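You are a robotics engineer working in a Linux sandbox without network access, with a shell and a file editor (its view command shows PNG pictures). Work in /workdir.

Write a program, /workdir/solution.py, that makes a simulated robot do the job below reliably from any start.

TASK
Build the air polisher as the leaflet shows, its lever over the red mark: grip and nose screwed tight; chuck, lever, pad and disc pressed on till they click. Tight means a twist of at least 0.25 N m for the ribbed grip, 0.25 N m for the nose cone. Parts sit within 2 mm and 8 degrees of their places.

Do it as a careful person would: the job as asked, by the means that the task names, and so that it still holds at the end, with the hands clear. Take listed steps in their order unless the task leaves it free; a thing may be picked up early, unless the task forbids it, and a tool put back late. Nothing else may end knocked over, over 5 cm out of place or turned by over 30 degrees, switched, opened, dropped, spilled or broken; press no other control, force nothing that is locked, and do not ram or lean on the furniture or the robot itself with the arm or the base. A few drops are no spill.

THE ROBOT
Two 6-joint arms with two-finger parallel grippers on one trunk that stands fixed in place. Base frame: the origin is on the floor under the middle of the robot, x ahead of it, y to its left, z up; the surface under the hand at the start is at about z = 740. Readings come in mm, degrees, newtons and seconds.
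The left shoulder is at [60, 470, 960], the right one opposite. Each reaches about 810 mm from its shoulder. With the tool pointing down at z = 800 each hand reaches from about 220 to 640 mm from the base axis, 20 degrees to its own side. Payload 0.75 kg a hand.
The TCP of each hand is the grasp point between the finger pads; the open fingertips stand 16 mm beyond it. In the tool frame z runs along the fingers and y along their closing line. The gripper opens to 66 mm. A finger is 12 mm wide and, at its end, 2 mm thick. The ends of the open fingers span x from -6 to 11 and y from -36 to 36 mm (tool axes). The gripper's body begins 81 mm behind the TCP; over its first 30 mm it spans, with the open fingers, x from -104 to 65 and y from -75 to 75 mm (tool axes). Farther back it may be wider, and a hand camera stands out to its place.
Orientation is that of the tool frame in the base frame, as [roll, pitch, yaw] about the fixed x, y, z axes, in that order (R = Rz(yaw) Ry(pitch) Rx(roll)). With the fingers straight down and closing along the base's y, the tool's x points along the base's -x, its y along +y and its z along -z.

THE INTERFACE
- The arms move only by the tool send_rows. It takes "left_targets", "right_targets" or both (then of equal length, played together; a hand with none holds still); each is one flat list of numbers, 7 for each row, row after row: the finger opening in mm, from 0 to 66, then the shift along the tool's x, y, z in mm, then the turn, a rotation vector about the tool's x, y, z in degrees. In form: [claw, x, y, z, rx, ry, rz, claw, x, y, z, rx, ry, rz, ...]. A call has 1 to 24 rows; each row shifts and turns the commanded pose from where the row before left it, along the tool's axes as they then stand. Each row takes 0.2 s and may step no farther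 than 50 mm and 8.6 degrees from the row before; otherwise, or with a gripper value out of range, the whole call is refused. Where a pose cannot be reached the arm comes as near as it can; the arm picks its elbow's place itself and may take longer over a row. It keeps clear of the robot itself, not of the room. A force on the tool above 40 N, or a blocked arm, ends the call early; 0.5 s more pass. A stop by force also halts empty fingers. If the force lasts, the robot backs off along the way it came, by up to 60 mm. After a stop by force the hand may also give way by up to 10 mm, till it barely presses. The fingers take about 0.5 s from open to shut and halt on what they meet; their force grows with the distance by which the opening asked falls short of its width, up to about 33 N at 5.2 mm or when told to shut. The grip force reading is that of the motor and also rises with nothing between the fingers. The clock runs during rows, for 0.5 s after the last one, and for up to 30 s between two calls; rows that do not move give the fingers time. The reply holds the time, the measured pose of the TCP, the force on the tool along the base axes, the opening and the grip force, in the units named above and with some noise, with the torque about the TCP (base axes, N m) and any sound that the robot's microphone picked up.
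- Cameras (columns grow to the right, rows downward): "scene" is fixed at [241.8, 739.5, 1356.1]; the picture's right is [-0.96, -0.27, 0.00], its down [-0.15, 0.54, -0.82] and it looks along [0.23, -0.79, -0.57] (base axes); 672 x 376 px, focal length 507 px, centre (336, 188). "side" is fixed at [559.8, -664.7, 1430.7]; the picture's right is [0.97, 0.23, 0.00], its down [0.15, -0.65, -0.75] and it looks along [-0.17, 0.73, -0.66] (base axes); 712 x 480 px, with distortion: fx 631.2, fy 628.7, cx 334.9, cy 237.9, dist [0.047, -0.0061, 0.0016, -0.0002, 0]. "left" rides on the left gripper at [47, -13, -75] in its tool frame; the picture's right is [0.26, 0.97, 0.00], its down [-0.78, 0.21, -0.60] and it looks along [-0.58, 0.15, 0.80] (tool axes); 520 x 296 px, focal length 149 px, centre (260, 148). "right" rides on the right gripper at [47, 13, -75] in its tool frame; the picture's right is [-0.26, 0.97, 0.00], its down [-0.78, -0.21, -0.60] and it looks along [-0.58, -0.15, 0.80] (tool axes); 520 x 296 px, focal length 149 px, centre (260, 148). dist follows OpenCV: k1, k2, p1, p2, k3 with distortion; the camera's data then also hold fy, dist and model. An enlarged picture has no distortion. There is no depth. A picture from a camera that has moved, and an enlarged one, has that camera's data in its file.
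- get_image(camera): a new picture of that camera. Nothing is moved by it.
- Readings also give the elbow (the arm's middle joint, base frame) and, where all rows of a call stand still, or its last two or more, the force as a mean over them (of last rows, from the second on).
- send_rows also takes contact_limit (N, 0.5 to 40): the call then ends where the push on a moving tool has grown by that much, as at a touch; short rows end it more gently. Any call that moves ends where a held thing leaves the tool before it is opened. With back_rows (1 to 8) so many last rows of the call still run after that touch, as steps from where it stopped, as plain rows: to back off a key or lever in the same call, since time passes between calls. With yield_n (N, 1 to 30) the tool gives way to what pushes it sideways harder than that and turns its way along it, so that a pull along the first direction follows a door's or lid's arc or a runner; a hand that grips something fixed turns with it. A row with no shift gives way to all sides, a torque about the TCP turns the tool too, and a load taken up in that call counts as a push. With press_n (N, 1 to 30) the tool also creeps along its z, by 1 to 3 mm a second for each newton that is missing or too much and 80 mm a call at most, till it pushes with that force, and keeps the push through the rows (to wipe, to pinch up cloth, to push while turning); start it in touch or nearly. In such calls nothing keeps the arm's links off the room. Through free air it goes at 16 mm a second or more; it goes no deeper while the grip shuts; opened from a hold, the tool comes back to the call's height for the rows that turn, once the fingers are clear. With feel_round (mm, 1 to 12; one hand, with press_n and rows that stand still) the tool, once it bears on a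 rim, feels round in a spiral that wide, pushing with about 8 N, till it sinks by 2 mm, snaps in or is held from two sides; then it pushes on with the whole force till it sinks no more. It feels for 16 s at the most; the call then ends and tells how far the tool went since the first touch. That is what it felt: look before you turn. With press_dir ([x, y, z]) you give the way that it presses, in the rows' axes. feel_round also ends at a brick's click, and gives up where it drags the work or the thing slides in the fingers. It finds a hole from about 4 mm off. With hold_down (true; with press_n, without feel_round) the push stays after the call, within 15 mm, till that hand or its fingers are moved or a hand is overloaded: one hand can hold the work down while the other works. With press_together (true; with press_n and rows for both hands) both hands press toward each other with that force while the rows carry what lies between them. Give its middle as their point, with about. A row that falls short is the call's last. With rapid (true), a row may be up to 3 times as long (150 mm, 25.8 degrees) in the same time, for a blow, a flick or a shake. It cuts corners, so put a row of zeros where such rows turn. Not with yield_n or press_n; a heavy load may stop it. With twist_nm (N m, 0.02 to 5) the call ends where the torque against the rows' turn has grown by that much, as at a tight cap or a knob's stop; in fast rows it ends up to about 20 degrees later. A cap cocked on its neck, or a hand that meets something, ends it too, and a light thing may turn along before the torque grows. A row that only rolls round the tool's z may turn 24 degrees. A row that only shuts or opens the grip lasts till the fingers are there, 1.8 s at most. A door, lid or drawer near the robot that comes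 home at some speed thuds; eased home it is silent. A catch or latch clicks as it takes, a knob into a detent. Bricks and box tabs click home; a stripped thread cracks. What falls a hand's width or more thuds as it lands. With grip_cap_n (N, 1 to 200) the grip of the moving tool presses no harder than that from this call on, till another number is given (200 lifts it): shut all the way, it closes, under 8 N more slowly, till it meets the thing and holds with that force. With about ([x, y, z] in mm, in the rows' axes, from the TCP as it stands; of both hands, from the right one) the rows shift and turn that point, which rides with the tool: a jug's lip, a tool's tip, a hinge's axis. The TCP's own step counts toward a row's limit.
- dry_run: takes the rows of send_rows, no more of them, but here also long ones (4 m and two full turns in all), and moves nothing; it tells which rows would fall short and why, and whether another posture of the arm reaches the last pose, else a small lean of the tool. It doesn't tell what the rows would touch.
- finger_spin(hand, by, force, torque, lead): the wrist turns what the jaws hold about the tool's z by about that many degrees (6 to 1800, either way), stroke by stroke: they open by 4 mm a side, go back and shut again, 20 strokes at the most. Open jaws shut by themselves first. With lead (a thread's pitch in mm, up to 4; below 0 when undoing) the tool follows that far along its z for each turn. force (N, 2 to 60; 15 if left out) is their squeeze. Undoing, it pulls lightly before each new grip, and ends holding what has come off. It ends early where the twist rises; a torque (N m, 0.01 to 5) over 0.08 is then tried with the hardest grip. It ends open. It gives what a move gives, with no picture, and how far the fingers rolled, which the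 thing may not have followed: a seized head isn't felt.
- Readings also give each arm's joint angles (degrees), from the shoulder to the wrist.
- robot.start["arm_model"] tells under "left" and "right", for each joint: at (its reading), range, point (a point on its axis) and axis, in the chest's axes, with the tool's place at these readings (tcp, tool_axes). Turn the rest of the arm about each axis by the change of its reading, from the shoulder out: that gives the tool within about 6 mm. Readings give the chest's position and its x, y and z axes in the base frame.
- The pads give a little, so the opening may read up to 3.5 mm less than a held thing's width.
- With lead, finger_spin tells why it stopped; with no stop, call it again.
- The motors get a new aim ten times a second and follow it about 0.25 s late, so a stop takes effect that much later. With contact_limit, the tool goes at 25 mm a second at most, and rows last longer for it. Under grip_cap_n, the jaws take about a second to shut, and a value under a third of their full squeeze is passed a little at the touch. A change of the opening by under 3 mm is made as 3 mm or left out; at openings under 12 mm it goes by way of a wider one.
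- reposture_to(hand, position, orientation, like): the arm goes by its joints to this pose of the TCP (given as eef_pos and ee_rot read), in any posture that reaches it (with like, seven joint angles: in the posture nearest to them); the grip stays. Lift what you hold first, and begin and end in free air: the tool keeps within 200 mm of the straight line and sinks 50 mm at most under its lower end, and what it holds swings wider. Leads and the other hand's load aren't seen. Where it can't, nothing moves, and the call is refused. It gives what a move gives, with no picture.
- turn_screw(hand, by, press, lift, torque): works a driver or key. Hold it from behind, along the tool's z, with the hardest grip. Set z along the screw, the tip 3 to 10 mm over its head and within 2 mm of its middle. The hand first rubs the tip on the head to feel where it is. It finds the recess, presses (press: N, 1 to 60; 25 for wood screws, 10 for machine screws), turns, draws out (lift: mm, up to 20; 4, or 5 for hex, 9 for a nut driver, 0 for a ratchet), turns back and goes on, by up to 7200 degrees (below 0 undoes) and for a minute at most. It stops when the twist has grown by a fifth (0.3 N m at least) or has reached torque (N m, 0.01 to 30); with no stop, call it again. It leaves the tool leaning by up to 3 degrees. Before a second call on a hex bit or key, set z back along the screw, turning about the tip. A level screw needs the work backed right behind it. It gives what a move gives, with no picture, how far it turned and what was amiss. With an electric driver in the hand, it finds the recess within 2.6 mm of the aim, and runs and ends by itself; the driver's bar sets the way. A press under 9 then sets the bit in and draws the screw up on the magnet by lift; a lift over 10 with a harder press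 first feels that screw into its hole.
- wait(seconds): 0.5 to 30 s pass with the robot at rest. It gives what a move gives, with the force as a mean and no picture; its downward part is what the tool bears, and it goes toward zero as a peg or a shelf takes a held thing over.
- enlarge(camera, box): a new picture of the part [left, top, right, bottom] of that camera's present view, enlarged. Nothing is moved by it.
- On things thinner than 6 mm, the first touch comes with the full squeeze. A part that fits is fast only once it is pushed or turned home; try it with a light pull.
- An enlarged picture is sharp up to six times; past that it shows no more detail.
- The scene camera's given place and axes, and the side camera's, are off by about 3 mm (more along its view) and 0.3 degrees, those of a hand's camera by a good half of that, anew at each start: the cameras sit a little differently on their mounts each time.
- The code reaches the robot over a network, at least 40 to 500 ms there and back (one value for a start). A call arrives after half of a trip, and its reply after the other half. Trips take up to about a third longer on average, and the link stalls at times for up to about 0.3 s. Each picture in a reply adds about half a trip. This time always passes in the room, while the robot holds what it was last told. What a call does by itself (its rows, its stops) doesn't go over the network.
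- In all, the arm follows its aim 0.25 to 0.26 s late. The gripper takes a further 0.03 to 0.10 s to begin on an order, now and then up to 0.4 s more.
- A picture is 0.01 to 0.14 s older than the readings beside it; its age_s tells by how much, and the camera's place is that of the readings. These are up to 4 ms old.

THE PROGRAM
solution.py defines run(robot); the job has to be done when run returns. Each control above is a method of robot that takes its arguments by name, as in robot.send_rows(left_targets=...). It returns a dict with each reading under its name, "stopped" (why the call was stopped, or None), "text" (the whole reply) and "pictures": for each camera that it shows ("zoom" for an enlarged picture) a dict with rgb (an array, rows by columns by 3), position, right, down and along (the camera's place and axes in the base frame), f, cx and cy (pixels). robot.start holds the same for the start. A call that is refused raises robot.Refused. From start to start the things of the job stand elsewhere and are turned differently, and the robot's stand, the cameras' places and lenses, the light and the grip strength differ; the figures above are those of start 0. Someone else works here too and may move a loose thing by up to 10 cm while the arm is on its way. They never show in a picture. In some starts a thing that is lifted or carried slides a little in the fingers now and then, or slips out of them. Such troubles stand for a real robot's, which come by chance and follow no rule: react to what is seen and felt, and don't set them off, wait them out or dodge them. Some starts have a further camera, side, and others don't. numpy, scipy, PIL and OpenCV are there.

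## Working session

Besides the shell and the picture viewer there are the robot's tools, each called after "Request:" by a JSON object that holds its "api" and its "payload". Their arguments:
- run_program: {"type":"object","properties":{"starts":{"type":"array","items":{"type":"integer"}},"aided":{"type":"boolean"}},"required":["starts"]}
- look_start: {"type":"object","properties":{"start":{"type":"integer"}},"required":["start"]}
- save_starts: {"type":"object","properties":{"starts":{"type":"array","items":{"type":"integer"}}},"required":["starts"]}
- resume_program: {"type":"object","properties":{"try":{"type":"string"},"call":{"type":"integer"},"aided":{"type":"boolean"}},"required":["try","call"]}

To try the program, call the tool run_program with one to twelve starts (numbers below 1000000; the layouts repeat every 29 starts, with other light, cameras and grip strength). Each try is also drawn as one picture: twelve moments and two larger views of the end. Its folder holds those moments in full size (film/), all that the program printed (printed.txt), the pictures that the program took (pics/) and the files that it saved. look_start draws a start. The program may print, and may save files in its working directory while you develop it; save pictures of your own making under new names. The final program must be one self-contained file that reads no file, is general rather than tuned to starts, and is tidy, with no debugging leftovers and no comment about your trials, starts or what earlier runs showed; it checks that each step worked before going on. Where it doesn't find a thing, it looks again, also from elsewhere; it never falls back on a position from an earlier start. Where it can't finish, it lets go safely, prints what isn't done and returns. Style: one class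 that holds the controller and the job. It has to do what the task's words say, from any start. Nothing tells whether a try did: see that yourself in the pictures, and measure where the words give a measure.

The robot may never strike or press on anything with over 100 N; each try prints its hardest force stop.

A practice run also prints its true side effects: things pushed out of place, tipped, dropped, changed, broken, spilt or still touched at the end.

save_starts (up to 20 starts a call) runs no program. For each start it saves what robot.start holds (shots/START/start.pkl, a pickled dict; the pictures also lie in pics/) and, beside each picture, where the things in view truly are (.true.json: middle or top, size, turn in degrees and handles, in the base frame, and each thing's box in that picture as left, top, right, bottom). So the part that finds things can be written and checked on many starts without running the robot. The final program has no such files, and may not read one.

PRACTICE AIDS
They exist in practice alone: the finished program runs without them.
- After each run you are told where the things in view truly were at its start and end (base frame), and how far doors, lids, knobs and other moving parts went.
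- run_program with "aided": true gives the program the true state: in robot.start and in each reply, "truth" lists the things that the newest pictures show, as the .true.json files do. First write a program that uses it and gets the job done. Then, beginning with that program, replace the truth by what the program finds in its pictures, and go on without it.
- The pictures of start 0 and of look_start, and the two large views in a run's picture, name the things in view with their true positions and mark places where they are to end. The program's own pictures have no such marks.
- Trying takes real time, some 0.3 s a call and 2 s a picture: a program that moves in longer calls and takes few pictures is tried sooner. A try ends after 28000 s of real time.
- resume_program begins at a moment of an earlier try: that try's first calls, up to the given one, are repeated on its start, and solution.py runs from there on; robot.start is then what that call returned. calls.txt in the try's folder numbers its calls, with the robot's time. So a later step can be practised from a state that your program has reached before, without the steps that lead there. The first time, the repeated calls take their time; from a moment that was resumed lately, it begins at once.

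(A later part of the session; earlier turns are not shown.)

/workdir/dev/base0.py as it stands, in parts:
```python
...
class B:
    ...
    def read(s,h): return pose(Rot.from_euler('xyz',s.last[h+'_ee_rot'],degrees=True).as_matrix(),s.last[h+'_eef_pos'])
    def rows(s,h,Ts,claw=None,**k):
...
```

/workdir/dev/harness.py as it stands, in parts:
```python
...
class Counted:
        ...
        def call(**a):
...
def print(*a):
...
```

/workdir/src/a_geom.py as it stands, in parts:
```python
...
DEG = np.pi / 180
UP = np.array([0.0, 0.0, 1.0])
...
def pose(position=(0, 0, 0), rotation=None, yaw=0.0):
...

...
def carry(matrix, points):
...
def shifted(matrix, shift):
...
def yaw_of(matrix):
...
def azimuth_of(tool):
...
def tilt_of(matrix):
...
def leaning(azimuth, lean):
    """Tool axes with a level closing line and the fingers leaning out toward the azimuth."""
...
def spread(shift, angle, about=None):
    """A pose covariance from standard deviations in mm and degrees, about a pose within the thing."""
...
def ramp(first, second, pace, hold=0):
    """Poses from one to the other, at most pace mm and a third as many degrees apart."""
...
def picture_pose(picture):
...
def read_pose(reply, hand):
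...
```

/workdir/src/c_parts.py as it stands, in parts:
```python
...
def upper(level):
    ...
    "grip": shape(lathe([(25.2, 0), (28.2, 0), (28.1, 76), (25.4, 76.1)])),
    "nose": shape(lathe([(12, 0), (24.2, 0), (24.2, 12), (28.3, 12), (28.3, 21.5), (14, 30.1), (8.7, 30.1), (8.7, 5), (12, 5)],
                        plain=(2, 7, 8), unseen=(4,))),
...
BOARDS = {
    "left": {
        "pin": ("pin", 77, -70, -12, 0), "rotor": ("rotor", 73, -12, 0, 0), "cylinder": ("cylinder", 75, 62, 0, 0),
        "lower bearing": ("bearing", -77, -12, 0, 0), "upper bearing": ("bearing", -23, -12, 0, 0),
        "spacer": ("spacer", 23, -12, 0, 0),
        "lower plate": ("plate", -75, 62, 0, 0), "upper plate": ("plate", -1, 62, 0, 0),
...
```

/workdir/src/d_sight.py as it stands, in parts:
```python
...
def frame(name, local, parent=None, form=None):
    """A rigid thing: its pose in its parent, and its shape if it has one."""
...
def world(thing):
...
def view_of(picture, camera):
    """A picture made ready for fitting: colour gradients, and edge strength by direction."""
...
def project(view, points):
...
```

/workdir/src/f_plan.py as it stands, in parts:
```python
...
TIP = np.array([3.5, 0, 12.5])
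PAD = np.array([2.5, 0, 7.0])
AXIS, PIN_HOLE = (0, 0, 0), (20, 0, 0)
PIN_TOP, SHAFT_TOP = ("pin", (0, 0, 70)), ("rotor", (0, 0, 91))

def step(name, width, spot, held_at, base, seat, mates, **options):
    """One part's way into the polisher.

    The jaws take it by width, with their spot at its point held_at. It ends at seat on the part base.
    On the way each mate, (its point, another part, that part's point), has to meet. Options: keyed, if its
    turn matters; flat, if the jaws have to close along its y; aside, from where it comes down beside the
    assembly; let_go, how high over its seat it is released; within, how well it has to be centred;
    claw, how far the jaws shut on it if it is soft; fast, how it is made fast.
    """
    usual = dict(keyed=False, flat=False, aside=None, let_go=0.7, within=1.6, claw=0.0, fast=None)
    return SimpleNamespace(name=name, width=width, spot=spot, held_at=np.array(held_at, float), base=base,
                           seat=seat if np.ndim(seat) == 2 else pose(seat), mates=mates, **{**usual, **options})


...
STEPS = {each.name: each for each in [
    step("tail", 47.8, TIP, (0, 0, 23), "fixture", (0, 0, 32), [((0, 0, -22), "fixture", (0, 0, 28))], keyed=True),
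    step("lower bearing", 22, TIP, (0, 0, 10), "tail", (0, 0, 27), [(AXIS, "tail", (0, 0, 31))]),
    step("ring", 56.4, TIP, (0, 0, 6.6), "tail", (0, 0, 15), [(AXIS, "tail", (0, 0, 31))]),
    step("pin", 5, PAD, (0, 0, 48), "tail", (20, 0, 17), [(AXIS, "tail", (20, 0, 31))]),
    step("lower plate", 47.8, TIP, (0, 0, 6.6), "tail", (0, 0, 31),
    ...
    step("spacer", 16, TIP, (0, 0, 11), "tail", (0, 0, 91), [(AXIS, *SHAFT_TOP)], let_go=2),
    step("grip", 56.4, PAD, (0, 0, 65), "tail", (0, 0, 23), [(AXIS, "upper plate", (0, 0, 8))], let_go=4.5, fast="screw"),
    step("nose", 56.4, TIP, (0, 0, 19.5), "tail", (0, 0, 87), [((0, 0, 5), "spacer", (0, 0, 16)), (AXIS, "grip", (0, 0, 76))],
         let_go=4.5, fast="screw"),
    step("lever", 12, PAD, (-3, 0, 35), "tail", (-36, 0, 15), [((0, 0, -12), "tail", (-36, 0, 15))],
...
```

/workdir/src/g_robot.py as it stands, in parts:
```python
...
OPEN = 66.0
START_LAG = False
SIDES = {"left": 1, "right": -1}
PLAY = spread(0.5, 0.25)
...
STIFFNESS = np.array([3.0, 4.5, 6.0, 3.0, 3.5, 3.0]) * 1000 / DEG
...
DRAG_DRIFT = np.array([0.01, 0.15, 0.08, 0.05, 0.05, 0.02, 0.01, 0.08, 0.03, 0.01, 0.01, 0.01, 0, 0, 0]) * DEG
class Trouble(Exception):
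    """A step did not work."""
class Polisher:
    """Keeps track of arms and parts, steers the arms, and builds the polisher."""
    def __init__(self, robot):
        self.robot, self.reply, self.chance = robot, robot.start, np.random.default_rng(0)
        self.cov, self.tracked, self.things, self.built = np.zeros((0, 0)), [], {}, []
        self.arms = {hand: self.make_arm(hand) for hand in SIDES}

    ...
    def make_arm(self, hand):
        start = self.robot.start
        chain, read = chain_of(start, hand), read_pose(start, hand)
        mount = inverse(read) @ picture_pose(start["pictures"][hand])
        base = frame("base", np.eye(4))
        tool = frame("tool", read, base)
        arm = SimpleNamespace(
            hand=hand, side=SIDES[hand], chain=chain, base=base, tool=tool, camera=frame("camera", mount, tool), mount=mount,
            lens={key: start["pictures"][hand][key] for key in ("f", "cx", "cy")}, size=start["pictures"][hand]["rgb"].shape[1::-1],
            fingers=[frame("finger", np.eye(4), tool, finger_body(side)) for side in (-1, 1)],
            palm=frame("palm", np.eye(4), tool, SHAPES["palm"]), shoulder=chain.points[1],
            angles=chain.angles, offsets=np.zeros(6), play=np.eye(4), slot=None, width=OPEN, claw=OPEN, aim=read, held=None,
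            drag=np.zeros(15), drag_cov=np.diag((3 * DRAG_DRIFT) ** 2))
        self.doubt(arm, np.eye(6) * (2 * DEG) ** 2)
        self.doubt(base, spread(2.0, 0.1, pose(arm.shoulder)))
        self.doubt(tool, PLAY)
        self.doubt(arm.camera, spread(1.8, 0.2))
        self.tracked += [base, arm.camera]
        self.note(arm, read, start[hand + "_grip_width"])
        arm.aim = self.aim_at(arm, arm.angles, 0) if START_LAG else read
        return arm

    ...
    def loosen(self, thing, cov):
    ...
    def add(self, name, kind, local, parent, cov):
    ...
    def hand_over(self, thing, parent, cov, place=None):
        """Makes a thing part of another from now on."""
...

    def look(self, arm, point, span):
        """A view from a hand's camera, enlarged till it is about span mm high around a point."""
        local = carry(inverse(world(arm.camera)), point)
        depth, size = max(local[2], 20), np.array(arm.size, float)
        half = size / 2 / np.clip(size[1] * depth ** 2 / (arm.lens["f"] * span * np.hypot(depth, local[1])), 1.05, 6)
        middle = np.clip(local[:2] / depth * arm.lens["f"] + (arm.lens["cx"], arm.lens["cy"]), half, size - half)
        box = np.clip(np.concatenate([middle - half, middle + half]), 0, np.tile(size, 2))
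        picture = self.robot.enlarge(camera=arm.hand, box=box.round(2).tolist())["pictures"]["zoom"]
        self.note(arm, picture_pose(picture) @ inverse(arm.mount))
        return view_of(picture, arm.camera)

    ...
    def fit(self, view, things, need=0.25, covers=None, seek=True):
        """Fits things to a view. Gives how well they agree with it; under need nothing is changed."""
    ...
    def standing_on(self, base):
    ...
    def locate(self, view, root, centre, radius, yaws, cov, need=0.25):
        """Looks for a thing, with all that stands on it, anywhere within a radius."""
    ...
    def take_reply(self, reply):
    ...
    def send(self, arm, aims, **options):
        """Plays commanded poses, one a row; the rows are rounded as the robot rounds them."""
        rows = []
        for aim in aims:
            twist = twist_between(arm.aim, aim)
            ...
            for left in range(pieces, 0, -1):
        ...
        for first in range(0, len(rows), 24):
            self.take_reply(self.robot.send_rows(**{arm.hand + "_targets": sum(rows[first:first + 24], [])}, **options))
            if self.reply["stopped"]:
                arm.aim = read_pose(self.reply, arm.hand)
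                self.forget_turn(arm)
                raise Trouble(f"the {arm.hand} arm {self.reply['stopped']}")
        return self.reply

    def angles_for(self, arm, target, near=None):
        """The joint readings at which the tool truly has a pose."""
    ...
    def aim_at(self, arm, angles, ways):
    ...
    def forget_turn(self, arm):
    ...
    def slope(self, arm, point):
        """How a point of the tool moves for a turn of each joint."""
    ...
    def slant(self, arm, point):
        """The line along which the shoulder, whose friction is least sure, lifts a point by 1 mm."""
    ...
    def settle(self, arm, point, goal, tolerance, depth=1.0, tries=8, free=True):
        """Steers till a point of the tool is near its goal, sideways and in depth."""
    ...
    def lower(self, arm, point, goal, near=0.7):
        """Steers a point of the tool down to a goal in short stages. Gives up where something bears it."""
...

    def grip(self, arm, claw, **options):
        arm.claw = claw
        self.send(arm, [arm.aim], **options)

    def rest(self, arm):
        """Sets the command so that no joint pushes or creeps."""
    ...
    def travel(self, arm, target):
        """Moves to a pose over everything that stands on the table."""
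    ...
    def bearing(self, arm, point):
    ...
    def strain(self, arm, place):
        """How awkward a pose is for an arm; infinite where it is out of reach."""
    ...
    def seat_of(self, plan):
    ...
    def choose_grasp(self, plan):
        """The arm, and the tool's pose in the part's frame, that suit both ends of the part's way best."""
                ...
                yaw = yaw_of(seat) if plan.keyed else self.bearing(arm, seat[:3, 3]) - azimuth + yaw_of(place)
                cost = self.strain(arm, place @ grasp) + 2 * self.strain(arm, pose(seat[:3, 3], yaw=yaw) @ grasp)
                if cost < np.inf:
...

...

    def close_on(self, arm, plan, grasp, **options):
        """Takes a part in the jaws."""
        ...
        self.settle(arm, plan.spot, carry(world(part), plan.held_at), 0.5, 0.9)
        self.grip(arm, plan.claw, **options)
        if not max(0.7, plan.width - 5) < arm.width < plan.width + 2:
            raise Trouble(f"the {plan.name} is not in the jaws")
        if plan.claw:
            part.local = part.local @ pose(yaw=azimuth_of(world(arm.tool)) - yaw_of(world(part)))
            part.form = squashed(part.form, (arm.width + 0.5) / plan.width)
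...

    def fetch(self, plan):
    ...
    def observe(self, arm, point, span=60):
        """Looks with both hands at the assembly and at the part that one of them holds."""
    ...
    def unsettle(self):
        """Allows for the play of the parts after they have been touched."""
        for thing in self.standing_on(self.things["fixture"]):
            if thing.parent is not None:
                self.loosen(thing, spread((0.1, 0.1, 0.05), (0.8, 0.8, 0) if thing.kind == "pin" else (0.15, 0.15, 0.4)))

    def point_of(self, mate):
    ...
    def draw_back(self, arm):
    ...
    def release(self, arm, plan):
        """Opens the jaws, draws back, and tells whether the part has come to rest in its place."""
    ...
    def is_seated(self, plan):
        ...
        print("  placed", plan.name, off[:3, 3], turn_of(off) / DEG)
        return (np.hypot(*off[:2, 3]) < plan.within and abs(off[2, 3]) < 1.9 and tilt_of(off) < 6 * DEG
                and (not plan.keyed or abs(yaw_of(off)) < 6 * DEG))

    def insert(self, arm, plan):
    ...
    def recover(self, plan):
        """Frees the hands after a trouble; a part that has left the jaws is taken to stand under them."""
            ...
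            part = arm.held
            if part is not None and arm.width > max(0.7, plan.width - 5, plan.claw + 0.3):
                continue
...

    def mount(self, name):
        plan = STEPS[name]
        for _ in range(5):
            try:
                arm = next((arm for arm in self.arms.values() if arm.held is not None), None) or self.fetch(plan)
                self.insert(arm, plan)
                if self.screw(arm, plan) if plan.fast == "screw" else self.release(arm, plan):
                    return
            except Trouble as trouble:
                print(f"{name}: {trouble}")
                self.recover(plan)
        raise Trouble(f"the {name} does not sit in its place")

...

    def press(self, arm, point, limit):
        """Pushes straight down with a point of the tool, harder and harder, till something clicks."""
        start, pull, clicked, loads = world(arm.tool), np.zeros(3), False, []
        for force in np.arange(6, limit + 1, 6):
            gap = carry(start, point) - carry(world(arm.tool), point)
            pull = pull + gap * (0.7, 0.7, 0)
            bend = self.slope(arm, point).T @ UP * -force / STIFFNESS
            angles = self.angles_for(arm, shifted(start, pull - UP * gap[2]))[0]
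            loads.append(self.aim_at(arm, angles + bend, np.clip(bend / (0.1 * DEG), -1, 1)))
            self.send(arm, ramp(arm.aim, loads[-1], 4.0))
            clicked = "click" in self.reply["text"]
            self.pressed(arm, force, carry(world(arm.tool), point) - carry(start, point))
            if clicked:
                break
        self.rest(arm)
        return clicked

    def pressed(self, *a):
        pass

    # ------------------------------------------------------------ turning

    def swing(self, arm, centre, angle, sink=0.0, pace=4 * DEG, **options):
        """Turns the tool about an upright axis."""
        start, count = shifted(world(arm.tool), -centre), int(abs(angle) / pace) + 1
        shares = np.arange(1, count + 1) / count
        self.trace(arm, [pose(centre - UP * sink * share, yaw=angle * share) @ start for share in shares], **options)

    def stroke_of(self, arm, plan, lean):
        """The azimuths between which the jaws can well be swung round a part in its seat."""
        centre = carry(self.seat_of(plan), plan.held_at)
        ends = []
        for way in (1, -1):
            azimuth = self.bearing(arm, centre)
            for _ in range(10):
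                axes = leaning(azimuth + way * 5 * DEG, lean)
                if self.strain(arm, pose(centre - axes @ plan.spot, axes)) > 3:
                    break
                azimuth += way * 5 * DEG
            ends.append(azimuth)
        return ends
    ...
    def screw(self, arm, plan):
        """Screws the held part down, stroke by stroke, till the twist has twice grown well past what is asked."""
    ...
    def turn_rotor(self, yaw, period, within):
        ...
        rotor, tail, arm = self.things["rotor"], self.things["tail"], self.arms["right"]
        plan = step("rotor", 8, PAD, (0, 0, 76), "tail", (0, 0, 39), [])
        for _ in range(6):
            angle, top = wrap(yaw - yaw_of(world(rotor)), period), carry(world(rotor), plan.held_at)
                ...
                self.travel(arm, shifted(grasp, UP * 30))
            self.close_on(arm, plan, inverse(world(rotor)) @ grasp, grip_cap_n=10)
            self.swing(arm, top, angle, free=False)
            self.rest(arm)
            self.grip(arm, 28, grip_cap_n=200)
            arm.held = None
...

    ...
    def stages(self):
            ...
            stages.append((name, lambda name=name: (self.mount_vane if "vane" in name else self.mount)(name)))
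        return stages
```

View /workdir/dev/m1.png

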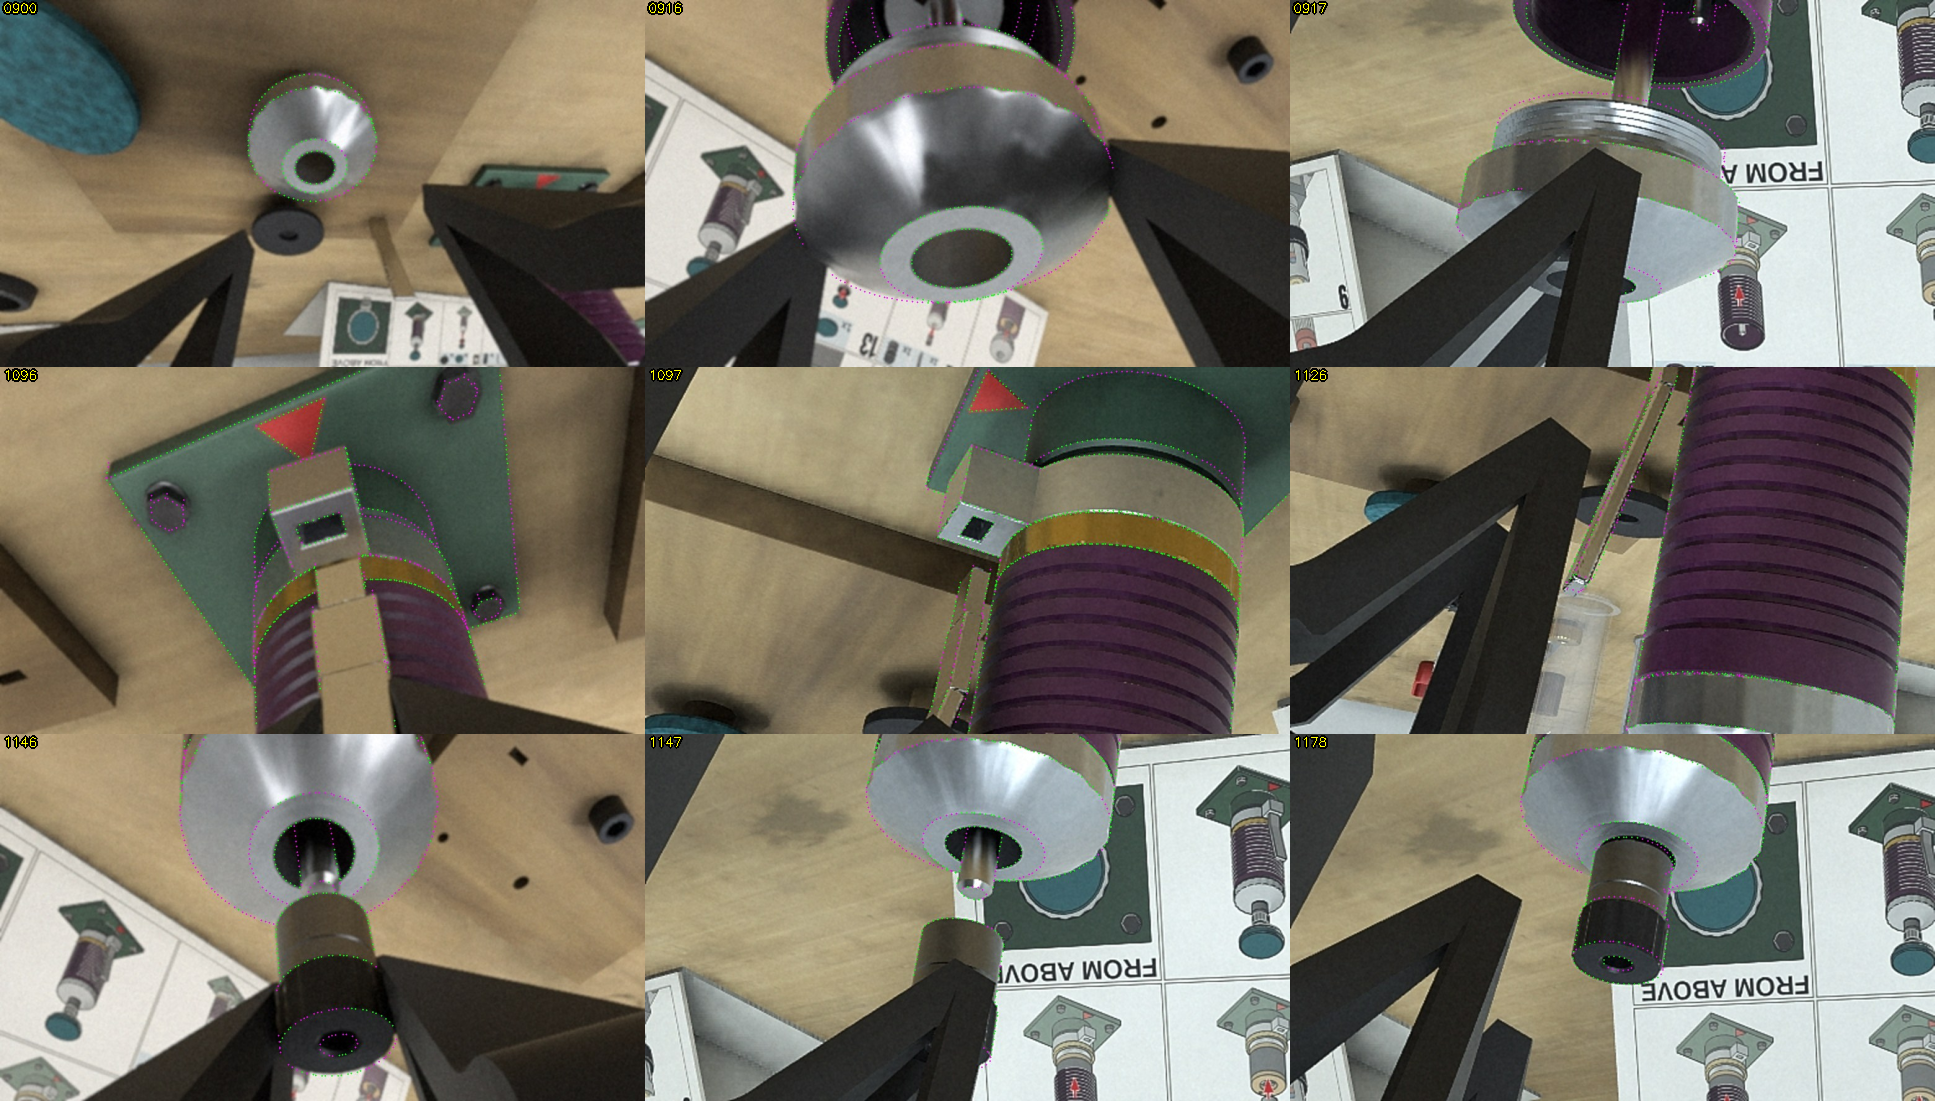

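```bash
cd /workdir; python - <<'EOF'
p='src/c_parts.py'; s=open(p).read()
s=s.replace("(24.2, 12), (28.3, 12)","(24.2, 11.2), (28.3, 11.2)")
open(p,'w').write(s)
p='src/f_plan.py'; s=open(p).read()
a=s.index('    step("grip"')
s=s[:a]+'''    step("grip", 56.4, PAD, (0, 0, 65), "tail", (0, 0, 23), [(AXIS, "upper plate", (0, 0, 8))], let_go=4.5, screwed=True),
    step("nose", 56.4, TIP, (0, 0, 19), "tail", (0, 0, 88), [(AXIS, "grip", (0, 0, 76))], let_go=4.5, screwed=True),
    step("lever", 12, PAD, (-3, 0, 35), "tail", (-36, 0, 15), [((0, 0, -12), "tail", (-36, 0, 15))],
         keyed=True, flat=True, aside=(-10, 0, 0), let_go=1.2, pressed=((-8.8, 0, 68.7), 4)),
    step("chuck", 19.8, PAD, (0, 0, 22), "tail", (0, 0, 119), [(AXIS, *SHAFT_TOP)], let_go=1.2, pressed=((0, 0, 27), 11)),
    step("pad", 46, TIP, (0, 0, 17), "chuck", (0, 0, 27), [((0, 0, -12), "chuck", (0, 0, 27))],
         let_go=1.2, squeeze=5, pressed=((0, 0, 20), 16)),
    step("disc", 50.8, TIP, (0, 0, 6), "pad", (0, 0, 20), [((0, 0, -5), "pad", (0, 0, 20))], let_go=1.2, pressed=((0, 0, 8), 16)),
]}
'''
s=s.replace('''    claw, how far the jaws shut on it if it is soft; fast, how it is made fast.
''','''    squeeze, the cap on the grip of a soft part; screwed; pressed, (where the fingertips push on it, how far apart).
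''').replace("claw=0.0, fast=None","squeeze=None, screwed=False, pressed=None")
s=s.replace("PAD = np.array([2.5, 0, 7.0])\n","PAD = np.array([2.5, 0, 7.0])\nHEEL = np.array([7.2, 0, 16.0])\n")
s=s.replace('''[(AXIS, "grip", (0, 0, 76))], let_go=4.5''','''[((0, 0, 5), "spacer", (0, 0, 16)), (AXIS, "grip", (0, 0, 76))],
         let_go=4.5''')
open(p,'w').write(s)

p='src/g_robot.py'; s=open(p).read()
s=s.replace("self.cov, self.tracked, self.things, self.built = np.zeros((0, 0)), [], {}, []","self.cov, self.tracked, self.things, self.clicked = np.zeros((0, 0)), [], {}, False")
s=s.replace('''        picture = self.robot.enlarge(camera=arm.hand, box=box.round(2).tolist())["pictures"]["zoom"]
''','''        picture = self.call("enlarge", camera=arm.hand, box=box.round(2).tolist())["pictures"]["zoom"]
''')
s=s.replace('''    def look(self, arm''','''    def call(self, control, **arguments):
        try:
            reply = getattr(self.robot, control)(**arguments)
        except self.robot.Refused as refusal:
            raise Trouble(f"{control} was refused: {refusal}") from refusal
        self.clicked |= any(line.startswith("heard") and ("snap" in line or "click" in line) for line in reply["text"].split("\\n"))
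        return reply

    def look(self, arm''')
s=s.replace('''self.take_reply(self.robot.send_rows(**{arm.hand + "_targets": sum(rows[first:first + 24], [])}, **options))
            if self.reply["stopped"]:
                arm.aim = read_pose(self.reply, arm.hand)
                self.forget_turn(arm)
                raise Trouble(f"the {arm.hand} arm {self.reply['stopped']}")
''','''self.take_reply(self.call("send_rows", **{arm.hand + "_targets": sum(rows[first:first + 24], [])}, **options))
            if self.reply["stopped"]:
                for each in self.arms.values():
                    each.aim = read_pose(self.reply, each.hand)
                raise Trouble(self.reply["stopped"])
''')
s=s.replace('''    def grip(self, arm, claw, **options):
        arm.claw = claw
        self.send(arm, [arm.aim], **options)
''','''    def grip(self, arm, claw, squeeze=None):
        arm.claw = claw
        self.send(arm, [arm.aim], grip_cap_n=squeeze or 200)
''')
s=s.replace("def close_on(self, arm, plan, grasp, **options):","def close_on(self, arm, plan, grasp):")
s=s.replace('''        self.grip(arm, plan.claw, **options)
        if not max(0.7, plan.width - 5) < arm.width < plan.width + 2:
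            raise Trouble(f"the {plan.name} is not in the jaws")
        if plan.claw:
''','''        self.grip(arm, 0.0, plan.squeeze)
        if not self.grips(arm, plan):
            raise Trouble(f"the {plan.name} is not in the jaws")
        if plan.squeeze and part.kind == "pad":
''')
s=s.replace('''    def close_on(self''','''    def grips(self, arm, plan):
        return max(0.7, plan.width - (10 if plan.squeeze and plan.width > 20 else 5)) < arm.width < plan.width + 2

    def close_on(self''')
s=s.replace("if part is not None and arm.width > max(0.7, plan.width - 5, plan.claw + 0.3):","if part is not None and self.grips(arm, plan):")
s=s.replace('''(0, 0, 39), [])
''','''(0, 0, 39), [], squeeze=10)
''').replace("@ grasp, grip_cap_n=10)","@ grasp)").replace("self.grip(arm, 28, grip_cap_n=200)","self.grip(arm, 28)")
s=s.replace('''        return (np.hypot(*off[:2, 3]) < plan.within and abs(off[2, 3]) < 1.9 and tilt_of(off) < 6 * DEG''','''        proud = 2.0 if plan.pressed and not self.clicked else 0.0
        return (np.hypot(*off[:2, 3]) < plan.within and -1.9 < off[2, 3] < 1.9 + proud and tilt_of(off) < 6 * DEG''')
s=s.replace('''        plan = STEPS[name]
        for _ in range(5):
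            try:
                arm = next((arm for arm in self.arms.values() if arm.held is not None), None) or self.fetch(plan)
                self.insert(arm, plan)
                if self.screw(arm, plan) if plan.fast == "screw" else self.release(arm, plan):
                    return
            except Trouble as trouble:
                print(f"{name}: {trouble}")
                self.recover(plan)
''','''        plan, self.clicked = STEPS[name], False
        finish = self.screw if plan.screwed else self.snap if plan.pressed else self.release
        for _ in range(6):
            try:
                arm = next((arm for arm in self.arms.values() if arm.held is not None), None) or self.fetch(plan)
                self.insert(arm, plan)
                if finish(arm, plan):
                    return
            except Trouble as trouble:
                print(f"{name}: {trouble}")
                self.recover(plan)
''')
a=s.index('    def press(self'); b=s.index('    # ------------------------------------------------------------ turning')
s=s[:a]+'''    def press(self, arm, point, limit):
        """Pushes straight down with a point of the tool, harder and harder, till something clicks."""
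        start, pull = world(arm.tool), np.zeros(3)
        for force in [*range(6, 25, 6), 28, 31, 34]:
            gap = carry(start, point) - carry(world(arm.tool), point)
            if self.clicked or force > limit or gap[2] > 7 or np.linalg.norm(self.reply[arm.hand + "_wrist_force"]) > 36:
                break
            pull = pull + gap * (0.7, 0.7, 0)
            bend = self.slope(arm, point).T @ UP * -force / STIFFNESS
            angles = self.angles_for(arm, shifted(start, pull - UP * gap[2]))[0]
            self.send(arm, ramp(arm.aim, self.aim_at(arm, angles + bend, np.clip(bend / (0.1 * DEG), -1, 1)), 4.0))
            print("   press", force, carry(world(arm.tool), point) - carry(start, point), self.reply[arm.hand + "_wrist_force"])
        self.rest(arm)

    def press_on_top(self, arm, plan):
        """Sets the fingertips on a part that stands in its place, and pushes it home."""
        part, (point, claw) = self.things[plan.name], plan.pressed
        axes = leaning(azimuth_of(world(arm.tool)), np.pi - tilt_of(world(arm.tool)))
        self.travel(arm, pose(carry(world(part), point) + UP * 14 - axes @ HEEL, axes))
        self.grip(arm, claw)
        self.observe(arm, carry(world(part), point), 80)
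        top = carry(world(part), point)
        self.settle(arm, HEEL, top + 4 * self.slant(arm, HEEL), 0.6, 2.0)
        self.lower(arm, HEEL, top)
        self.press(arm, HEEL, 40)
        self.draw_back(arm)

    def snap(self, arm, plan):
        """Presses the held part home: in the jaws as far as their friction allows, then from above."""
        part, origin = arm.held, arm.held.local[:3, 3]
        self.press(arm, origin, 0 if plan.squeeze else 18)
        if plan.keyed and self.clicked:
            self.unsettle()
            self.observe(arm, self.seat_of(plan)[:3, 3], 70)
            mark = carry(world(self.things["fixture"]) @ STEPS["tail"].seat, plan.seat[:3, 3])
            self.settle(arm, origin, np.array([*mark[:2], world(part)[2, 3]]), 0.5, 3.0, tries=2, free=False)
        seated = self.release(arm, plan)
        for _ in range(3):
            if seated and not self.clicked:
                self.press_on_top(arm, plan)
                self.loosen(part, spread((0.5, 0.5, 1.0), 1.0))
                self.unsettle()
                self.observe(arm, carry(world(part), plan.pressed[0]), 80)
                seated = self.is_seated(plan)
        return self.clicked

'''+s[b:]
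s=s.replace('''        for thing in self.standing_on(self.things["fixture"]):
            if thing.parent is not None:
                self.loosen(thing, spread((0.1, 0.1, 0.05), (0.8, 0.8, 0) if thing.kind == "pin" else (0.15, 0.15, 0.4)))''','''        for thing in self.standing_on(self.things["fixture"]):
            if thing.parent is not None:
                play = {"pin": (0.8, 0.8, 0), "tail": (0.15, 0.15, 0.8)}.get(thing.kind, (0.15, 0.15, 0.4))
                self.loosen(thing, spread((0.1, 0.1, 0.05), play))''')
s+='''
    def withdraw(self):
        for arm in self.arms.values():
            self.travel(arm, pose((300, arm.side * 210, 980), leaning(-arm.side * 10 * DEG, 25 * DEG)))
'''
s=s.replace('''        return stages
''','''        return stages + [("withdraw", self.withdraw)]
''')
open(p,'w').write(s)
EOF
cat dev/lay.py | head -40; python - <<'EOF'
import json,glob
d=json.load(open(sorted(glob.glob('/workdir/shots/1/pics/*scene*.true.json'))[0]))
print(type(d), [ (t['name'],t['centre'],t['yaw']) for t in (d if isinstance(d,list) else d['things'])])
EOF
```

```text
import json,glob,numpy as np,pickle
from scipy.optimize import least_squares
D=[]
for s in range(20):
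    D.append({i:t for i,t in enumerate(pickle.load(open(f'shots/{s}/start.pkl','rb')).get('truth',None) or json.load(open(f'shots/{s}/pics/000_side.true.json'))['things'])})
D=[d for d in D if len(d)==16]; print(len(D))
for ids,ref in (([2,3,4,5,6,7,8,9,10,11,12,13],8),([0,1,14,15],15)):
    def res(x):
        L=x[:2*len(ids)].reshape(-1,2); P=x[2*len(ids):].reshape(-1,3); r=[]
        for d,p in zip(D,P):
            c,s=np.cos(np.radians(p[2])),np.sin(np.radians(p[2]))
            r+=list((L@np.array([[c,s],[-s,c]])+p[:2]-np.array([d[i]['centre'][:2] for i in ids])).ravel())+[p[2]-d[ref]['yaw']-90]
        return np.array(r+list(L[ids.index(ref)]*100))
    x=least_squares(res,np.concatenate([np.zeros(2*len(ids))]+[[*d[ref]['centre'][:2],d[ref]['yaw']+90] for d in D])).x
    for i,l in zip(ids,x[:2*len(ids)].reshape(-1,2)): print(D[0][i]['name'],l.round(2))
    print(np.std(res(x)))
j=json.load(open('runs/001_start0/pics/010_zoom.json'))
def at(u,v,z):
    d=np.array(j['along'])+np.array(j['right'])*(u-j['cx'])/j['f']+np.array(j['down'])*(v-j['cy'])/j['f']; o=np.array(j['position']); return (o+d*(z-o[2])/d[2])[:2]
n=at(414,164,786); a=np.radians(-4.2); R=np.array([[np.cos(a),np.sin(a)],[-np.sin(a),np.cos(a)]])
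for nm,u,v,z in [('c',99,349,756),('c',520,461,756),('c',616,135,756),('chuck',244,179,782),('disc',327,328,767),('pad',529,225,772),('lever',563,157,756),('ring',178,310,764),('tail',300,61,788),('grip',483,299,832)]:
    print(nm,(R@(at(u,v,z)-n)).round(1))
<class 'dict'> [('tail head', [423.0, -149.0, 771.0], -81.0), ('exhaust ring', [440.0, -288.0, 760.0], -81.0), ('locating pin', [528.0, 123.0, 779.0], -81.0), ('ball bearing', [367.0, 156.0, 762.0], -81.0), ('end plate', [358.0, 230.0, 760.0], -81.0), ('ball bearing', [421.0, 165.0, 762.0], -81.0), ('end plate', [431.0, 241.0, 760.0], -81.0), ('motor cylinder', [506.0, 253.0, 776.0], -81.0), ('rotor', [516.0, 179.0, 796.0], -81.0), ('vane', [376.0, 99.0, 765.0], -81.0), ('vane', [412.0, 105.0, 765.0], -81.0), ('vane', [447.0, 110.0, 765.0], -81.0), ('vane', [483.0, 116.0, 765.0], -81.0), ('shaft spacer', [466.0, 172.0, 764.0], -81.0), ('ribbed grip', [589.0, -260.0, 794.0], -81.0), ('nose cone', [511.0, -175.0, 771.0], -81.0)]
```

```bash
cd /workdir; grep "steer #" runs/028_start0/log.txt | sed -E 's/.*steer (#[0-9]+) (.) .*lag (\[[^]]*\]) band (\[[^]]*\]) (\[[^]]*\]).*/\1 \2 \3 \4 \5/' | awk 'NR%3==0' | head -70; grep -n "stopped" runs/028_start0/log.txt | cut -c1-100
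```

```text
#782 r [-0.06  1.04  0.1  -0.22] [-0.24 -1.01 -0.17] [1.68 0.05 0.35]
#867 r [-0.15  0.97 -0.15 -0.17] [-0.18 -0.46 -0.54] [1.55 0.69 0.02]
#885 r [-0.37  1.79 -0.22  0.17] [-0.47 -0.81 -0.06] [1.82 0.21 0.43]
#888 r [-0.03  1.76  0.    0.12] [-0.47 -0.77 -0.06] [1.84 0.24 0.41]
#904 r [ 0.12 -0.7  -0.48  0.25] [-1.69 -0.51 -0.34] [0.69 0.52 0.12]
#907 r [ 0.05  0.43  0.61 -0.3 ] [-1.67 -0.52 -0.3 ] [0.71 0.54 0.17]
#922 r [ 0.22 -1.79 -0.04  0.01] [-2.4  -0.84 -0.01] [0.21 0.16 0.47]
#927 r [ 0.38 -1.15 -0.06 -0.11] [-1.95 -0.92  0.02] [0.3  0.06 0.51]
#930 r [ 0.45 -0.62 -0.23 -0.48] [-1.95 -0.83 -0.12] [0.26 0.13 0.38]
#935 r [ 0.15 -0.64 -0.91  0.22] [-1.96 -0.79 -0.17] [0.24 0.16 0.33]
#940 r [ 0.14 -1.03  0.01 -0.28] [-1.95 -0.74 -0.23] [0.22 0.21 0.27]
#943 r [ 0.35 -1.11  0.37 -0.57] [-1.96 -0.62 -0.32] [0.19 0.3  0.15]
#946 r [ 0.17 -1.13  0.63 -0.61] [-1.96 -0.62 -0.32] [0.19 0.3  0.14]
#951 r [ 0.37 -0.82  0.31 -0.62] [-1.96 -0.59 -0.38] [0.18 0.31 0.05]
#956 r [ 0.3  -0.84  0.73 -0.53] [-1.95 -0.61 -0.37] [0.19 0.29 0.06]
#1018 r [ 0.26 -0.5   0.36 -0.34] [-0.61 -0.68 -0.21] [1.24 0.31 0.21]
#1050 r [ 0.11  0.22 -0.63  0.28] [-1.36 -0.92  0.15] [0.51 0.02 0.58]
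#1067 r [ 0.01  0.11 -0.76  0.19] [-1.19 -0.88 -0.03] [0.5  0.18 0.42]
#1086 r [ 0.14  0.35  0.02 -0.35] [-1.97 -0.64 -0.35] [0.37 0.4  0.12]
#1101 r [ 0.1  -0.19  0.33 -0.22] [-2.51 -0.42 -0.34] [0.29 0.45 0.13]
#1104 r [ 0.03 -0.55  0.67 -0.49] [-2.55 -0.34 -0.42] [0.26 0.58 0.05]
#1134 r [-0.08  0.67  0.4   0.17] [-1.47 -0.69  0.04] [0.65 0.3  0.48]
#1138 r [ 0.08 -1.14  0.19  0.62] [-1.43 -0.67  0.01] [0.67 0.32 0.44]
#1150 r [ 0.35 -1.55  0.13 -0.31] [-2.48 -0.11 -0.68] [ 0.14  0.8  -0.27]
#1153 r [ 0.3  -1.64  0.72 -0.6 ] [-2.42 -0.33 -0.57] [ 0.21  0.65 -0.14]
#1158 r [ 0.07 -1.09  0.53 -0.36] [-2.39 -0.37 -0.55] [ 0.23  0.6  -0.13]
#1184 r [ 0.35 -0.49  0.35 -0.27] [-2.04 -0.57 -0.34] [0.34 0.35 0.06]
#1206 r [-0.13  0.24  0.41 -0.36] [-1.96 -0.68 -0.28] [0.3  0.28 0.14]
#1209 r [-0.18  0.14  0.07 -0.12] [-1.97 -0.68 -0.28] [0.3  0.28 0.15]
#1222 r [0.13 0.9  0.16 0.12] [-1.49 -0.78  0.07] [0.78 0.15 0.51]
#1236 r [0.06 0.87 0.17 0.02] [-1.04 -0.79  0.07] [0.92 0.16 0.52]
#1249 r [ 0.2   0.05  0.43 -0.33] [-1.36 -0.4  -0.48] [ 0.63  0.52 -0.02]
#1252 r [ 0.06  0.63 -0.14 -0.34] [-1.38 -0.4  -0.48] [ 0.63  0.52 -0.02]
#1255 r [-0.2   0.61 -0.43 -0.02] [-1.41 -0.4  -0.48] [ 0.64  0.52 -0.02]
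#1258 r [-0.12  0.84 -0.37 -0.2 ] [-1.44 -0.41 -0.48] [ 0.64  0.51 -0.02]
#1261 r [-0.18  0.83 -0.54 -0.22] [-1.48 -0.41 -0.48] [ 0.64  0.51 -0.03]
#1264 r [ 0.03 -0.05  0.34 -0.14] [-1.51 -0.41 -0.48] [ 0.65  0.51 -0.03]
#1267 r [-0.04  0.72 -0.55 -0.02] [-1.56 -0.41 -0.48] [ 0.65  0.51 -0.03]
#1270 r [ 0.03  0.7  -0.49 -0.26] [-1.62 -0.41 -0.48] [ 0.65  0.5  -0.03]
#1275 r [ 0.12  0.01 -0.43  0.17] [-1.6  -0.49 -0.31] [0.68 0.41 0.12]
#1278 r [ 0.09  0.86 -0.25 -0.15] [-1.6  -0.49 -0.32] [0.68 0.42 0.12]
#1283 r [ 0.19 -0.88  0.49 -0.26] [-1.6  -0.49 -0.32] [0.68 0.43 0.12]
#1286 r [ 0.11  0.08  0.46 -0.29] [-1.6  -0.48 -0.32] [0.68 0.43 0.11]
#1314 r [-0.36  1.03  0.59 -0.59] [-1.46 -0.38 -0.53] [ 0.67  0.54 -0.09]
110:   #891 stopped in row 1 (right hand): the held thing left the tool; the commanded pose is now t
111:nose: the left arm stopped in row 1 (right hand): the held thing left the tool; the commanded po
435:   #1212 stopped in row 1 (right hand): the held thing left the tool; the commanded pose is now 
436:pad the right arm stopped in row 1 (right hand): the held thing left the tool; the commanded pos
447:   #1224 stopped in row 1 (right hand): the held thing left the tool; the commanded pose is now 
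448:pad the right arm stopped in row 1 (right hand): the held thing left the tool; the commanded pos
```

```bash
cd /workdir; python - <<'EOF'
p='src/g_robot.py'; s=open(p).read()
s=s.replace('''                    each.aim = read_pose(self.reply, each.hand)
''','''                    each.aim, each.drag_cov = read_pose(self.reply, each.hand), each.drag_cov + np.diag((2 * DRAG_DRIFT) ** 2)
''')
s=s.replace("START_LAG = False\n","").replace("        arm.aim = self.aim_at(arm, arm.angles, 0) if START_LAG else read\n","")
open(p,'w').write(s)
EOF
cat > dev/reach.py <<'EOF'
import glob,pickle,json,sys
exec(''.join(open(f).read() for f in sorted(glob.glob('/workdir/src/[a-g]_*.py'))))
np.set_printoptions(precision=0,suppress=True,linewidth=300)
for s in range(20):
    st=pickle.load(open(f'/workdir/shots/{s}/start.pkl','rb'))
    T={}
    for f in glob.glob(f'/workdir/shots/{s}/pics/*.true.json'):
        for t in json.load(open(f))['things']: T[t['name']]=t
    job=Polisher(SimpleNamespace(start=st))
    lv=spread(1,1)
    for hand,(n,k) in dict(left=('rotor','rotor'),right=('nose cone','nose')).items():
        yaw=(T[n]['yaw']+90)*DEG; c=np.array([*T[n]['centre'][:2],756.])-pose(yaw=yaw)[:3,:3]@np.array([*BOARDS[hand][k][1:3],0])
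        b=job.add(hand+' board','board',pose(c,yaw=yaw),None,lv)
        for name,(kind,x,y,z,yw) in BOARDS[hand].items(): job.add(name,kind,pose((x,y,z),yaw=yw*DEG),b,lv)
    L,R=(job.things[h+' board'].local for h in SIDES); yaw=(yaw_of(L)+yaw_of(R))/2
    c=(L[:3,3]+R[:3,3])/2+pose(yaw=yaw)[:3,:3]@np.array([63+float(sys.argv[1]),2,-16])
    fx=job.add('fixture','fixture',pose(c,yaw=yaw),None,lv)
    out=[]
    for name,plan in STEPS.items():
        if 'vane' in name:
            r=job.things['rotor']; job.hand_over(r,r.parent,lv,pose(world(r)[:3,3],yaw=job.bearing(job.arms['left'],c)-yaw_of(plan.seat)))
        try:
            arm,g=job.choose_grasp(plan); P=world(job.things[name]); lean=180-tilt_of(g)/DEG
            seat=job.seat_of(plan); y=yaw_of(seat) if plan.keyed else job.bearing(arm,c)-azimuth_of(g)
            s1,s2,s3=job.strain(arm,P@g),job.strain(arm,pose(seat[:3,3],yaw=y)@g),job.strain(arm,pose(seat[:3,3]+UP*70,yaw=y)@g)
            o='%s %s%d'%(name,arm.hand[0],round(lean))
            if plan.screwed: a,b=job.stroke_of(arm,plan,lean*DEG); o+=' stroke %d'%round((a-b)/DEG)
            if max(s1,s2,s3)>3 or plan.screwed or name not in BOARDS[arm.hand]: out.append(o+' (%.0f %.0f %.0f)'%(s1,s2,s3))
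        except Trouble as e: out.append(str(e).upper())
        job.hand_over(job.things[name],job.things[plan.base],lv,job.seat_of(plan))
    print(s,c[:2],round(yaw_of(L)/DEG),round(yaw_of(R)/DEG),'; '.join(out))
EOF
python dev/reach.py 0
```

```text
0 [495.  -2.] -2 -4 grip r25 stroke 90 (0 0 0); nose r25 stroke 90 (1 0 1)
1 [534.   1.] 9 9 lower plate l30 (4 1 1); grip r30 stroke 70 (0 0 1); nose r30 stroke 60 (1 0 2)
2 [582. -17.] -3 -12 ring r35 (3 0 1); lower plate l45 (6 1 1); upper plate l40 (5 1 3); grip r35 stroke 50 (1 1 2); nose r40 stroke 70 (2 0 1); lever r45 (2 2 3); disc r40 (3 1 inf)
3 [541.   3.] 24 -26 lower plate l30 (4 1 1); upper plate l30 (3 1 2); grip r30 stroke 60 (1 1 2); nose r35 stroke 70 (2 0 1); pad r35 (2 0 4); disc r35 (3 1 inf)
4 [591.  20.] 13 30 tail r45 (5 1 1); ring r45 (3 1 1); lower plate l35 (4 1 2); grip r45 stroke 40 (2 1 2); nose r45 stroke 40 (2 1 2); chuck r45 (3 1 inf); pad r45 (2 2 inf); disc r45 (3 2 inf)
5 [566. -17.] -27 -6 lower bearing l40 (3 0 1); lower plate l40 (4 1 1); upper plate l40 (3 1 1); grip r35 stroke 70 (1 0 1); nose r35 stroke 70 (2 0 1); THE LEVER IS OUT OF REACH; pad r35 (1 1 inf)
6 [575.  40.] 8 20 tail l40 (1 1 0); ring r45 (3 1 1); lower plate l30 (3 0 1); grip r45 stroke 40 (2 1 2); nose r45 stroke 40 (2 1 3); chuck r45 (3 2 inf); pad r45 (2 2 inf); disc r45 (3 2 inf)
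7 [543.  12.] 23 21 grip r35 stroke 60 (1 0 1); nose r35 stroke 60 (2 0 1); chuck r35 (3 1 4)
8 [535.   6.] 26 19 lower plate l25 (4 1 2); upper plate l30 (4 1 3); grip r35 stroke 80 (0 0 0); nose r30 stroke 50 (1 1 3); pad r35 (1 0 3); disc r35 (2 1 inf)
9 [504.  20.] -2 7 grip r30 stroke 80 (0 0 1); nose r30 stroke 70 (1 0 1)
10 [537. -20.] -1 -35 grip r25 stroke 70 (1 1 2); nose r30 stroke 80 (2 0 1); lever r40 (2 4 inf); disc r35 (3 0 1)
11 [531. -11.] -21 -17 lower plate l30 (4 1 1); rotor l30 (1 1 3); grip r30 stroke 80 (0 0 1); nose r30 stroke 80 (1 0 1); THE LEVER IS OUT OF REACH; pad r30 (0 1 inf)
12 [479.   2.] -4 -7 grip r25 stroke 100 (0 0 0); nose r25 stroke 100 (1 0 0)
13 [493. -14.] 1 -13 grip r25 stroke 100 (1 0 0); nose r25 stroke 100 (1 0 0)
14 [493.   0.] 4 -20 grip r25 stroke 90 (0 0 1); nose r25 stroke 90 (1 0 1)
15 [543.  -7.] 4 -2 ring r30 (3 0 0); upper plate l30 (1 1 3); upper bearing l30 (1 1 3); grip r30 stroke 60 (1 0 1); nose r35 stroke 80 (2 0 0); chuck r35 (3 0 1); disc r35 (3 0 3)
16 [543.  14.] -20 6 ring r35 (3 0 0); grip r35 stroke 60 (2 0 1); nose r35 stroke 60 (2 0 2); lever r45 (3 3 4); chuck r40 (3 0 1); disc r40 (3 0 2)
17 [501.  -2.] 28 -33 grip r25 stroke 90 (1 0 1); nose r25 stroke 80 (1 0 1); chuck r25 (1 0 3)
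18 [572.  -3.] 15 -6 ring r35 (3 1 1); lower plate l35 (5 1 3); upper plate l35 (3 1 inf); grip r35 stroke 50 (1 1 2); nose r40 stroke 60 (2 0 1); chuck r40 (3 0 2); pad r40 (2 1 4); disc r40 (3 1 inf)
19 [501.   1.] 21 -32 grip r25 stroke 80 (1 0 1); nose r25 stroke 80 (1 0 1)
```

```bash
cd /workdir; cat > dev/fix.py <<'EOF'
import glob,pickle,json,sys
exec(''.join(open(f).read() for f in sorted(glob.glob('/workdir/src/[a-g]_*.py'))))
np.set_printoptions(precision=0,suppress=True,linewidth=300)
out={}; ims=[]
for s in range(20):
    st=pickle.load(open(f'/workdir/shots/{s}/start.pkl','rb'))
    job=Polisher(SimpleNamespace(start=st)); res=[]
    for cam in ('side','scene'):
        if cam not in st['pictures']: continue
        p=dict(st['pictures'][cam]); v=view_of(p,frame('c',picture_pose(p)))
        lv=spread((40,40,1),(.1,.1,20)); fx=job.things.get('fixture') or job.add('fixture','fixture',pose((520,0,740)),None,lv)
        ok=job.locate(v,fx,(530,0,740),130,np.arange(-88,89,4)*DEG,lv,0.15)
        sc=job.fit(v,[fx],2,seek=False)
        res.append((sc,cam,fx.local.copy()))
        if cam=='side' or 'side' not in st['pictures']:
            im=np.ascontiguousarray(p['rgb'][...,::-1]).copy(); c=project(v,fx.local[:3,3])[0].astype(int); im=cv2.resize(im[max(0,c[1]-60):c[1]+60,c[0]-60:c[0]+60],(300,300),interpolation=cv2.INTER_CUBIC); ims.append(im)
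    print(s,[(round(a,2),b,c[:2,3],round(yaw_of(c)/DEG)) for a,b,c in res]); out[s]=max(res,key=lambda r:r[0])[2]
pickle.dump(out,open('/workdir/dev/fix.pkl','wb'))
cv2.imwrite('/workdir/dev/m1.png',np.vstack([np.hstack(ims[i:i+5]) for i in range(0,20,5)]))
EOF
python dev/fix.py | sed 's/np.float64//g; s/array//g'
```

```text
0 [((0.43), 'side', ([492.,   1.]), 0), ((0.52), 'scene', ([504.,  -2.]), 0)]
1 [((0.47), 'side', ([493.,   4.]), 0), ((0.54), 'scene', ([494.,  -4.]), -1)]
2 [((0.48), 'side', ([489.,  10.]), 0), ((0.53), 'scene', ([493.,   6.]), 0)]
3 [((0.46), 'side', ([491.,  -1.]), 0), ((0.48), 'scene', ([491.,   4.]), -1)]
4 [((0.49), 'side', ([498.,   1.]), -1), ((0.46), 'scene', ([496.,   0.]), 0)]
5 [((0.46), 'side', ([499.,   3.]), -1), ((0.56), 'scene', ([493.,   2.]), -1)]
6 [((0.38), 'side', ([489.,  -4.]), 0), ((0.53), 'scene', ([496.,   3.]), -1)]
7 [((0.52), 'side', ([487.,  -4.]), 1), ((0.54), 'scene', ([498.,   1.]), 1)]
8 [((0.25), 'side', ([565., 109.]), 45), ((0.49), 'scene', ([497.,   7.]), 0)]
9 [((0.44), 'side', ([499.,   3.]), 0), ((0.53), 'scene', ([502.,  -1.]), 0)]
10 [((0.49), 'side', ([493.,  -2.]), 0), ((0.48), 'scene', ([493.,   7.]), -1)]
11 [((0.42), 'side', ([498.,  -3.]), 0), ((0.45), 'scene', ([495.,   3.]), -1)]
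12 [((0.5), 'side', ([493.,   1.]), 0), ((0.44), 'scene', ([486.,   0.]), 0)]
13 [((0.47), 'side', ([490.,   6.]), 0), ((0.45), 'scene', ([495.,   1.]), 0)]
14 [((0.48), 'side', ([493.,  -1.]), -1), ((0.38), 'scene', ([492.,   0.]), 0)]
15 [((0.51), 'side', ([493.,  -1.]), 0), ((0.44), 'scene', ([491.,  -4.]), -1)]
16 [((0.48), 'side', ([498.,   1.]), 0), ((0.47), 'scene', ([490.,  10.]), -1)]
17 [((0.55), 'side', ([500.,   2.]), -1), ((0.52), 'scene', ([506., -13.]), 1)]
18 [((0.45), 'side', ([491.,  -3.]), 0), ((0.19), 'scene', ([426., -49.]), 46)]
19 [((0.48), 'side', ([491.,   2.]), 0), ((0.49), 'scene', ([492.,  -0.]), 1)]
```

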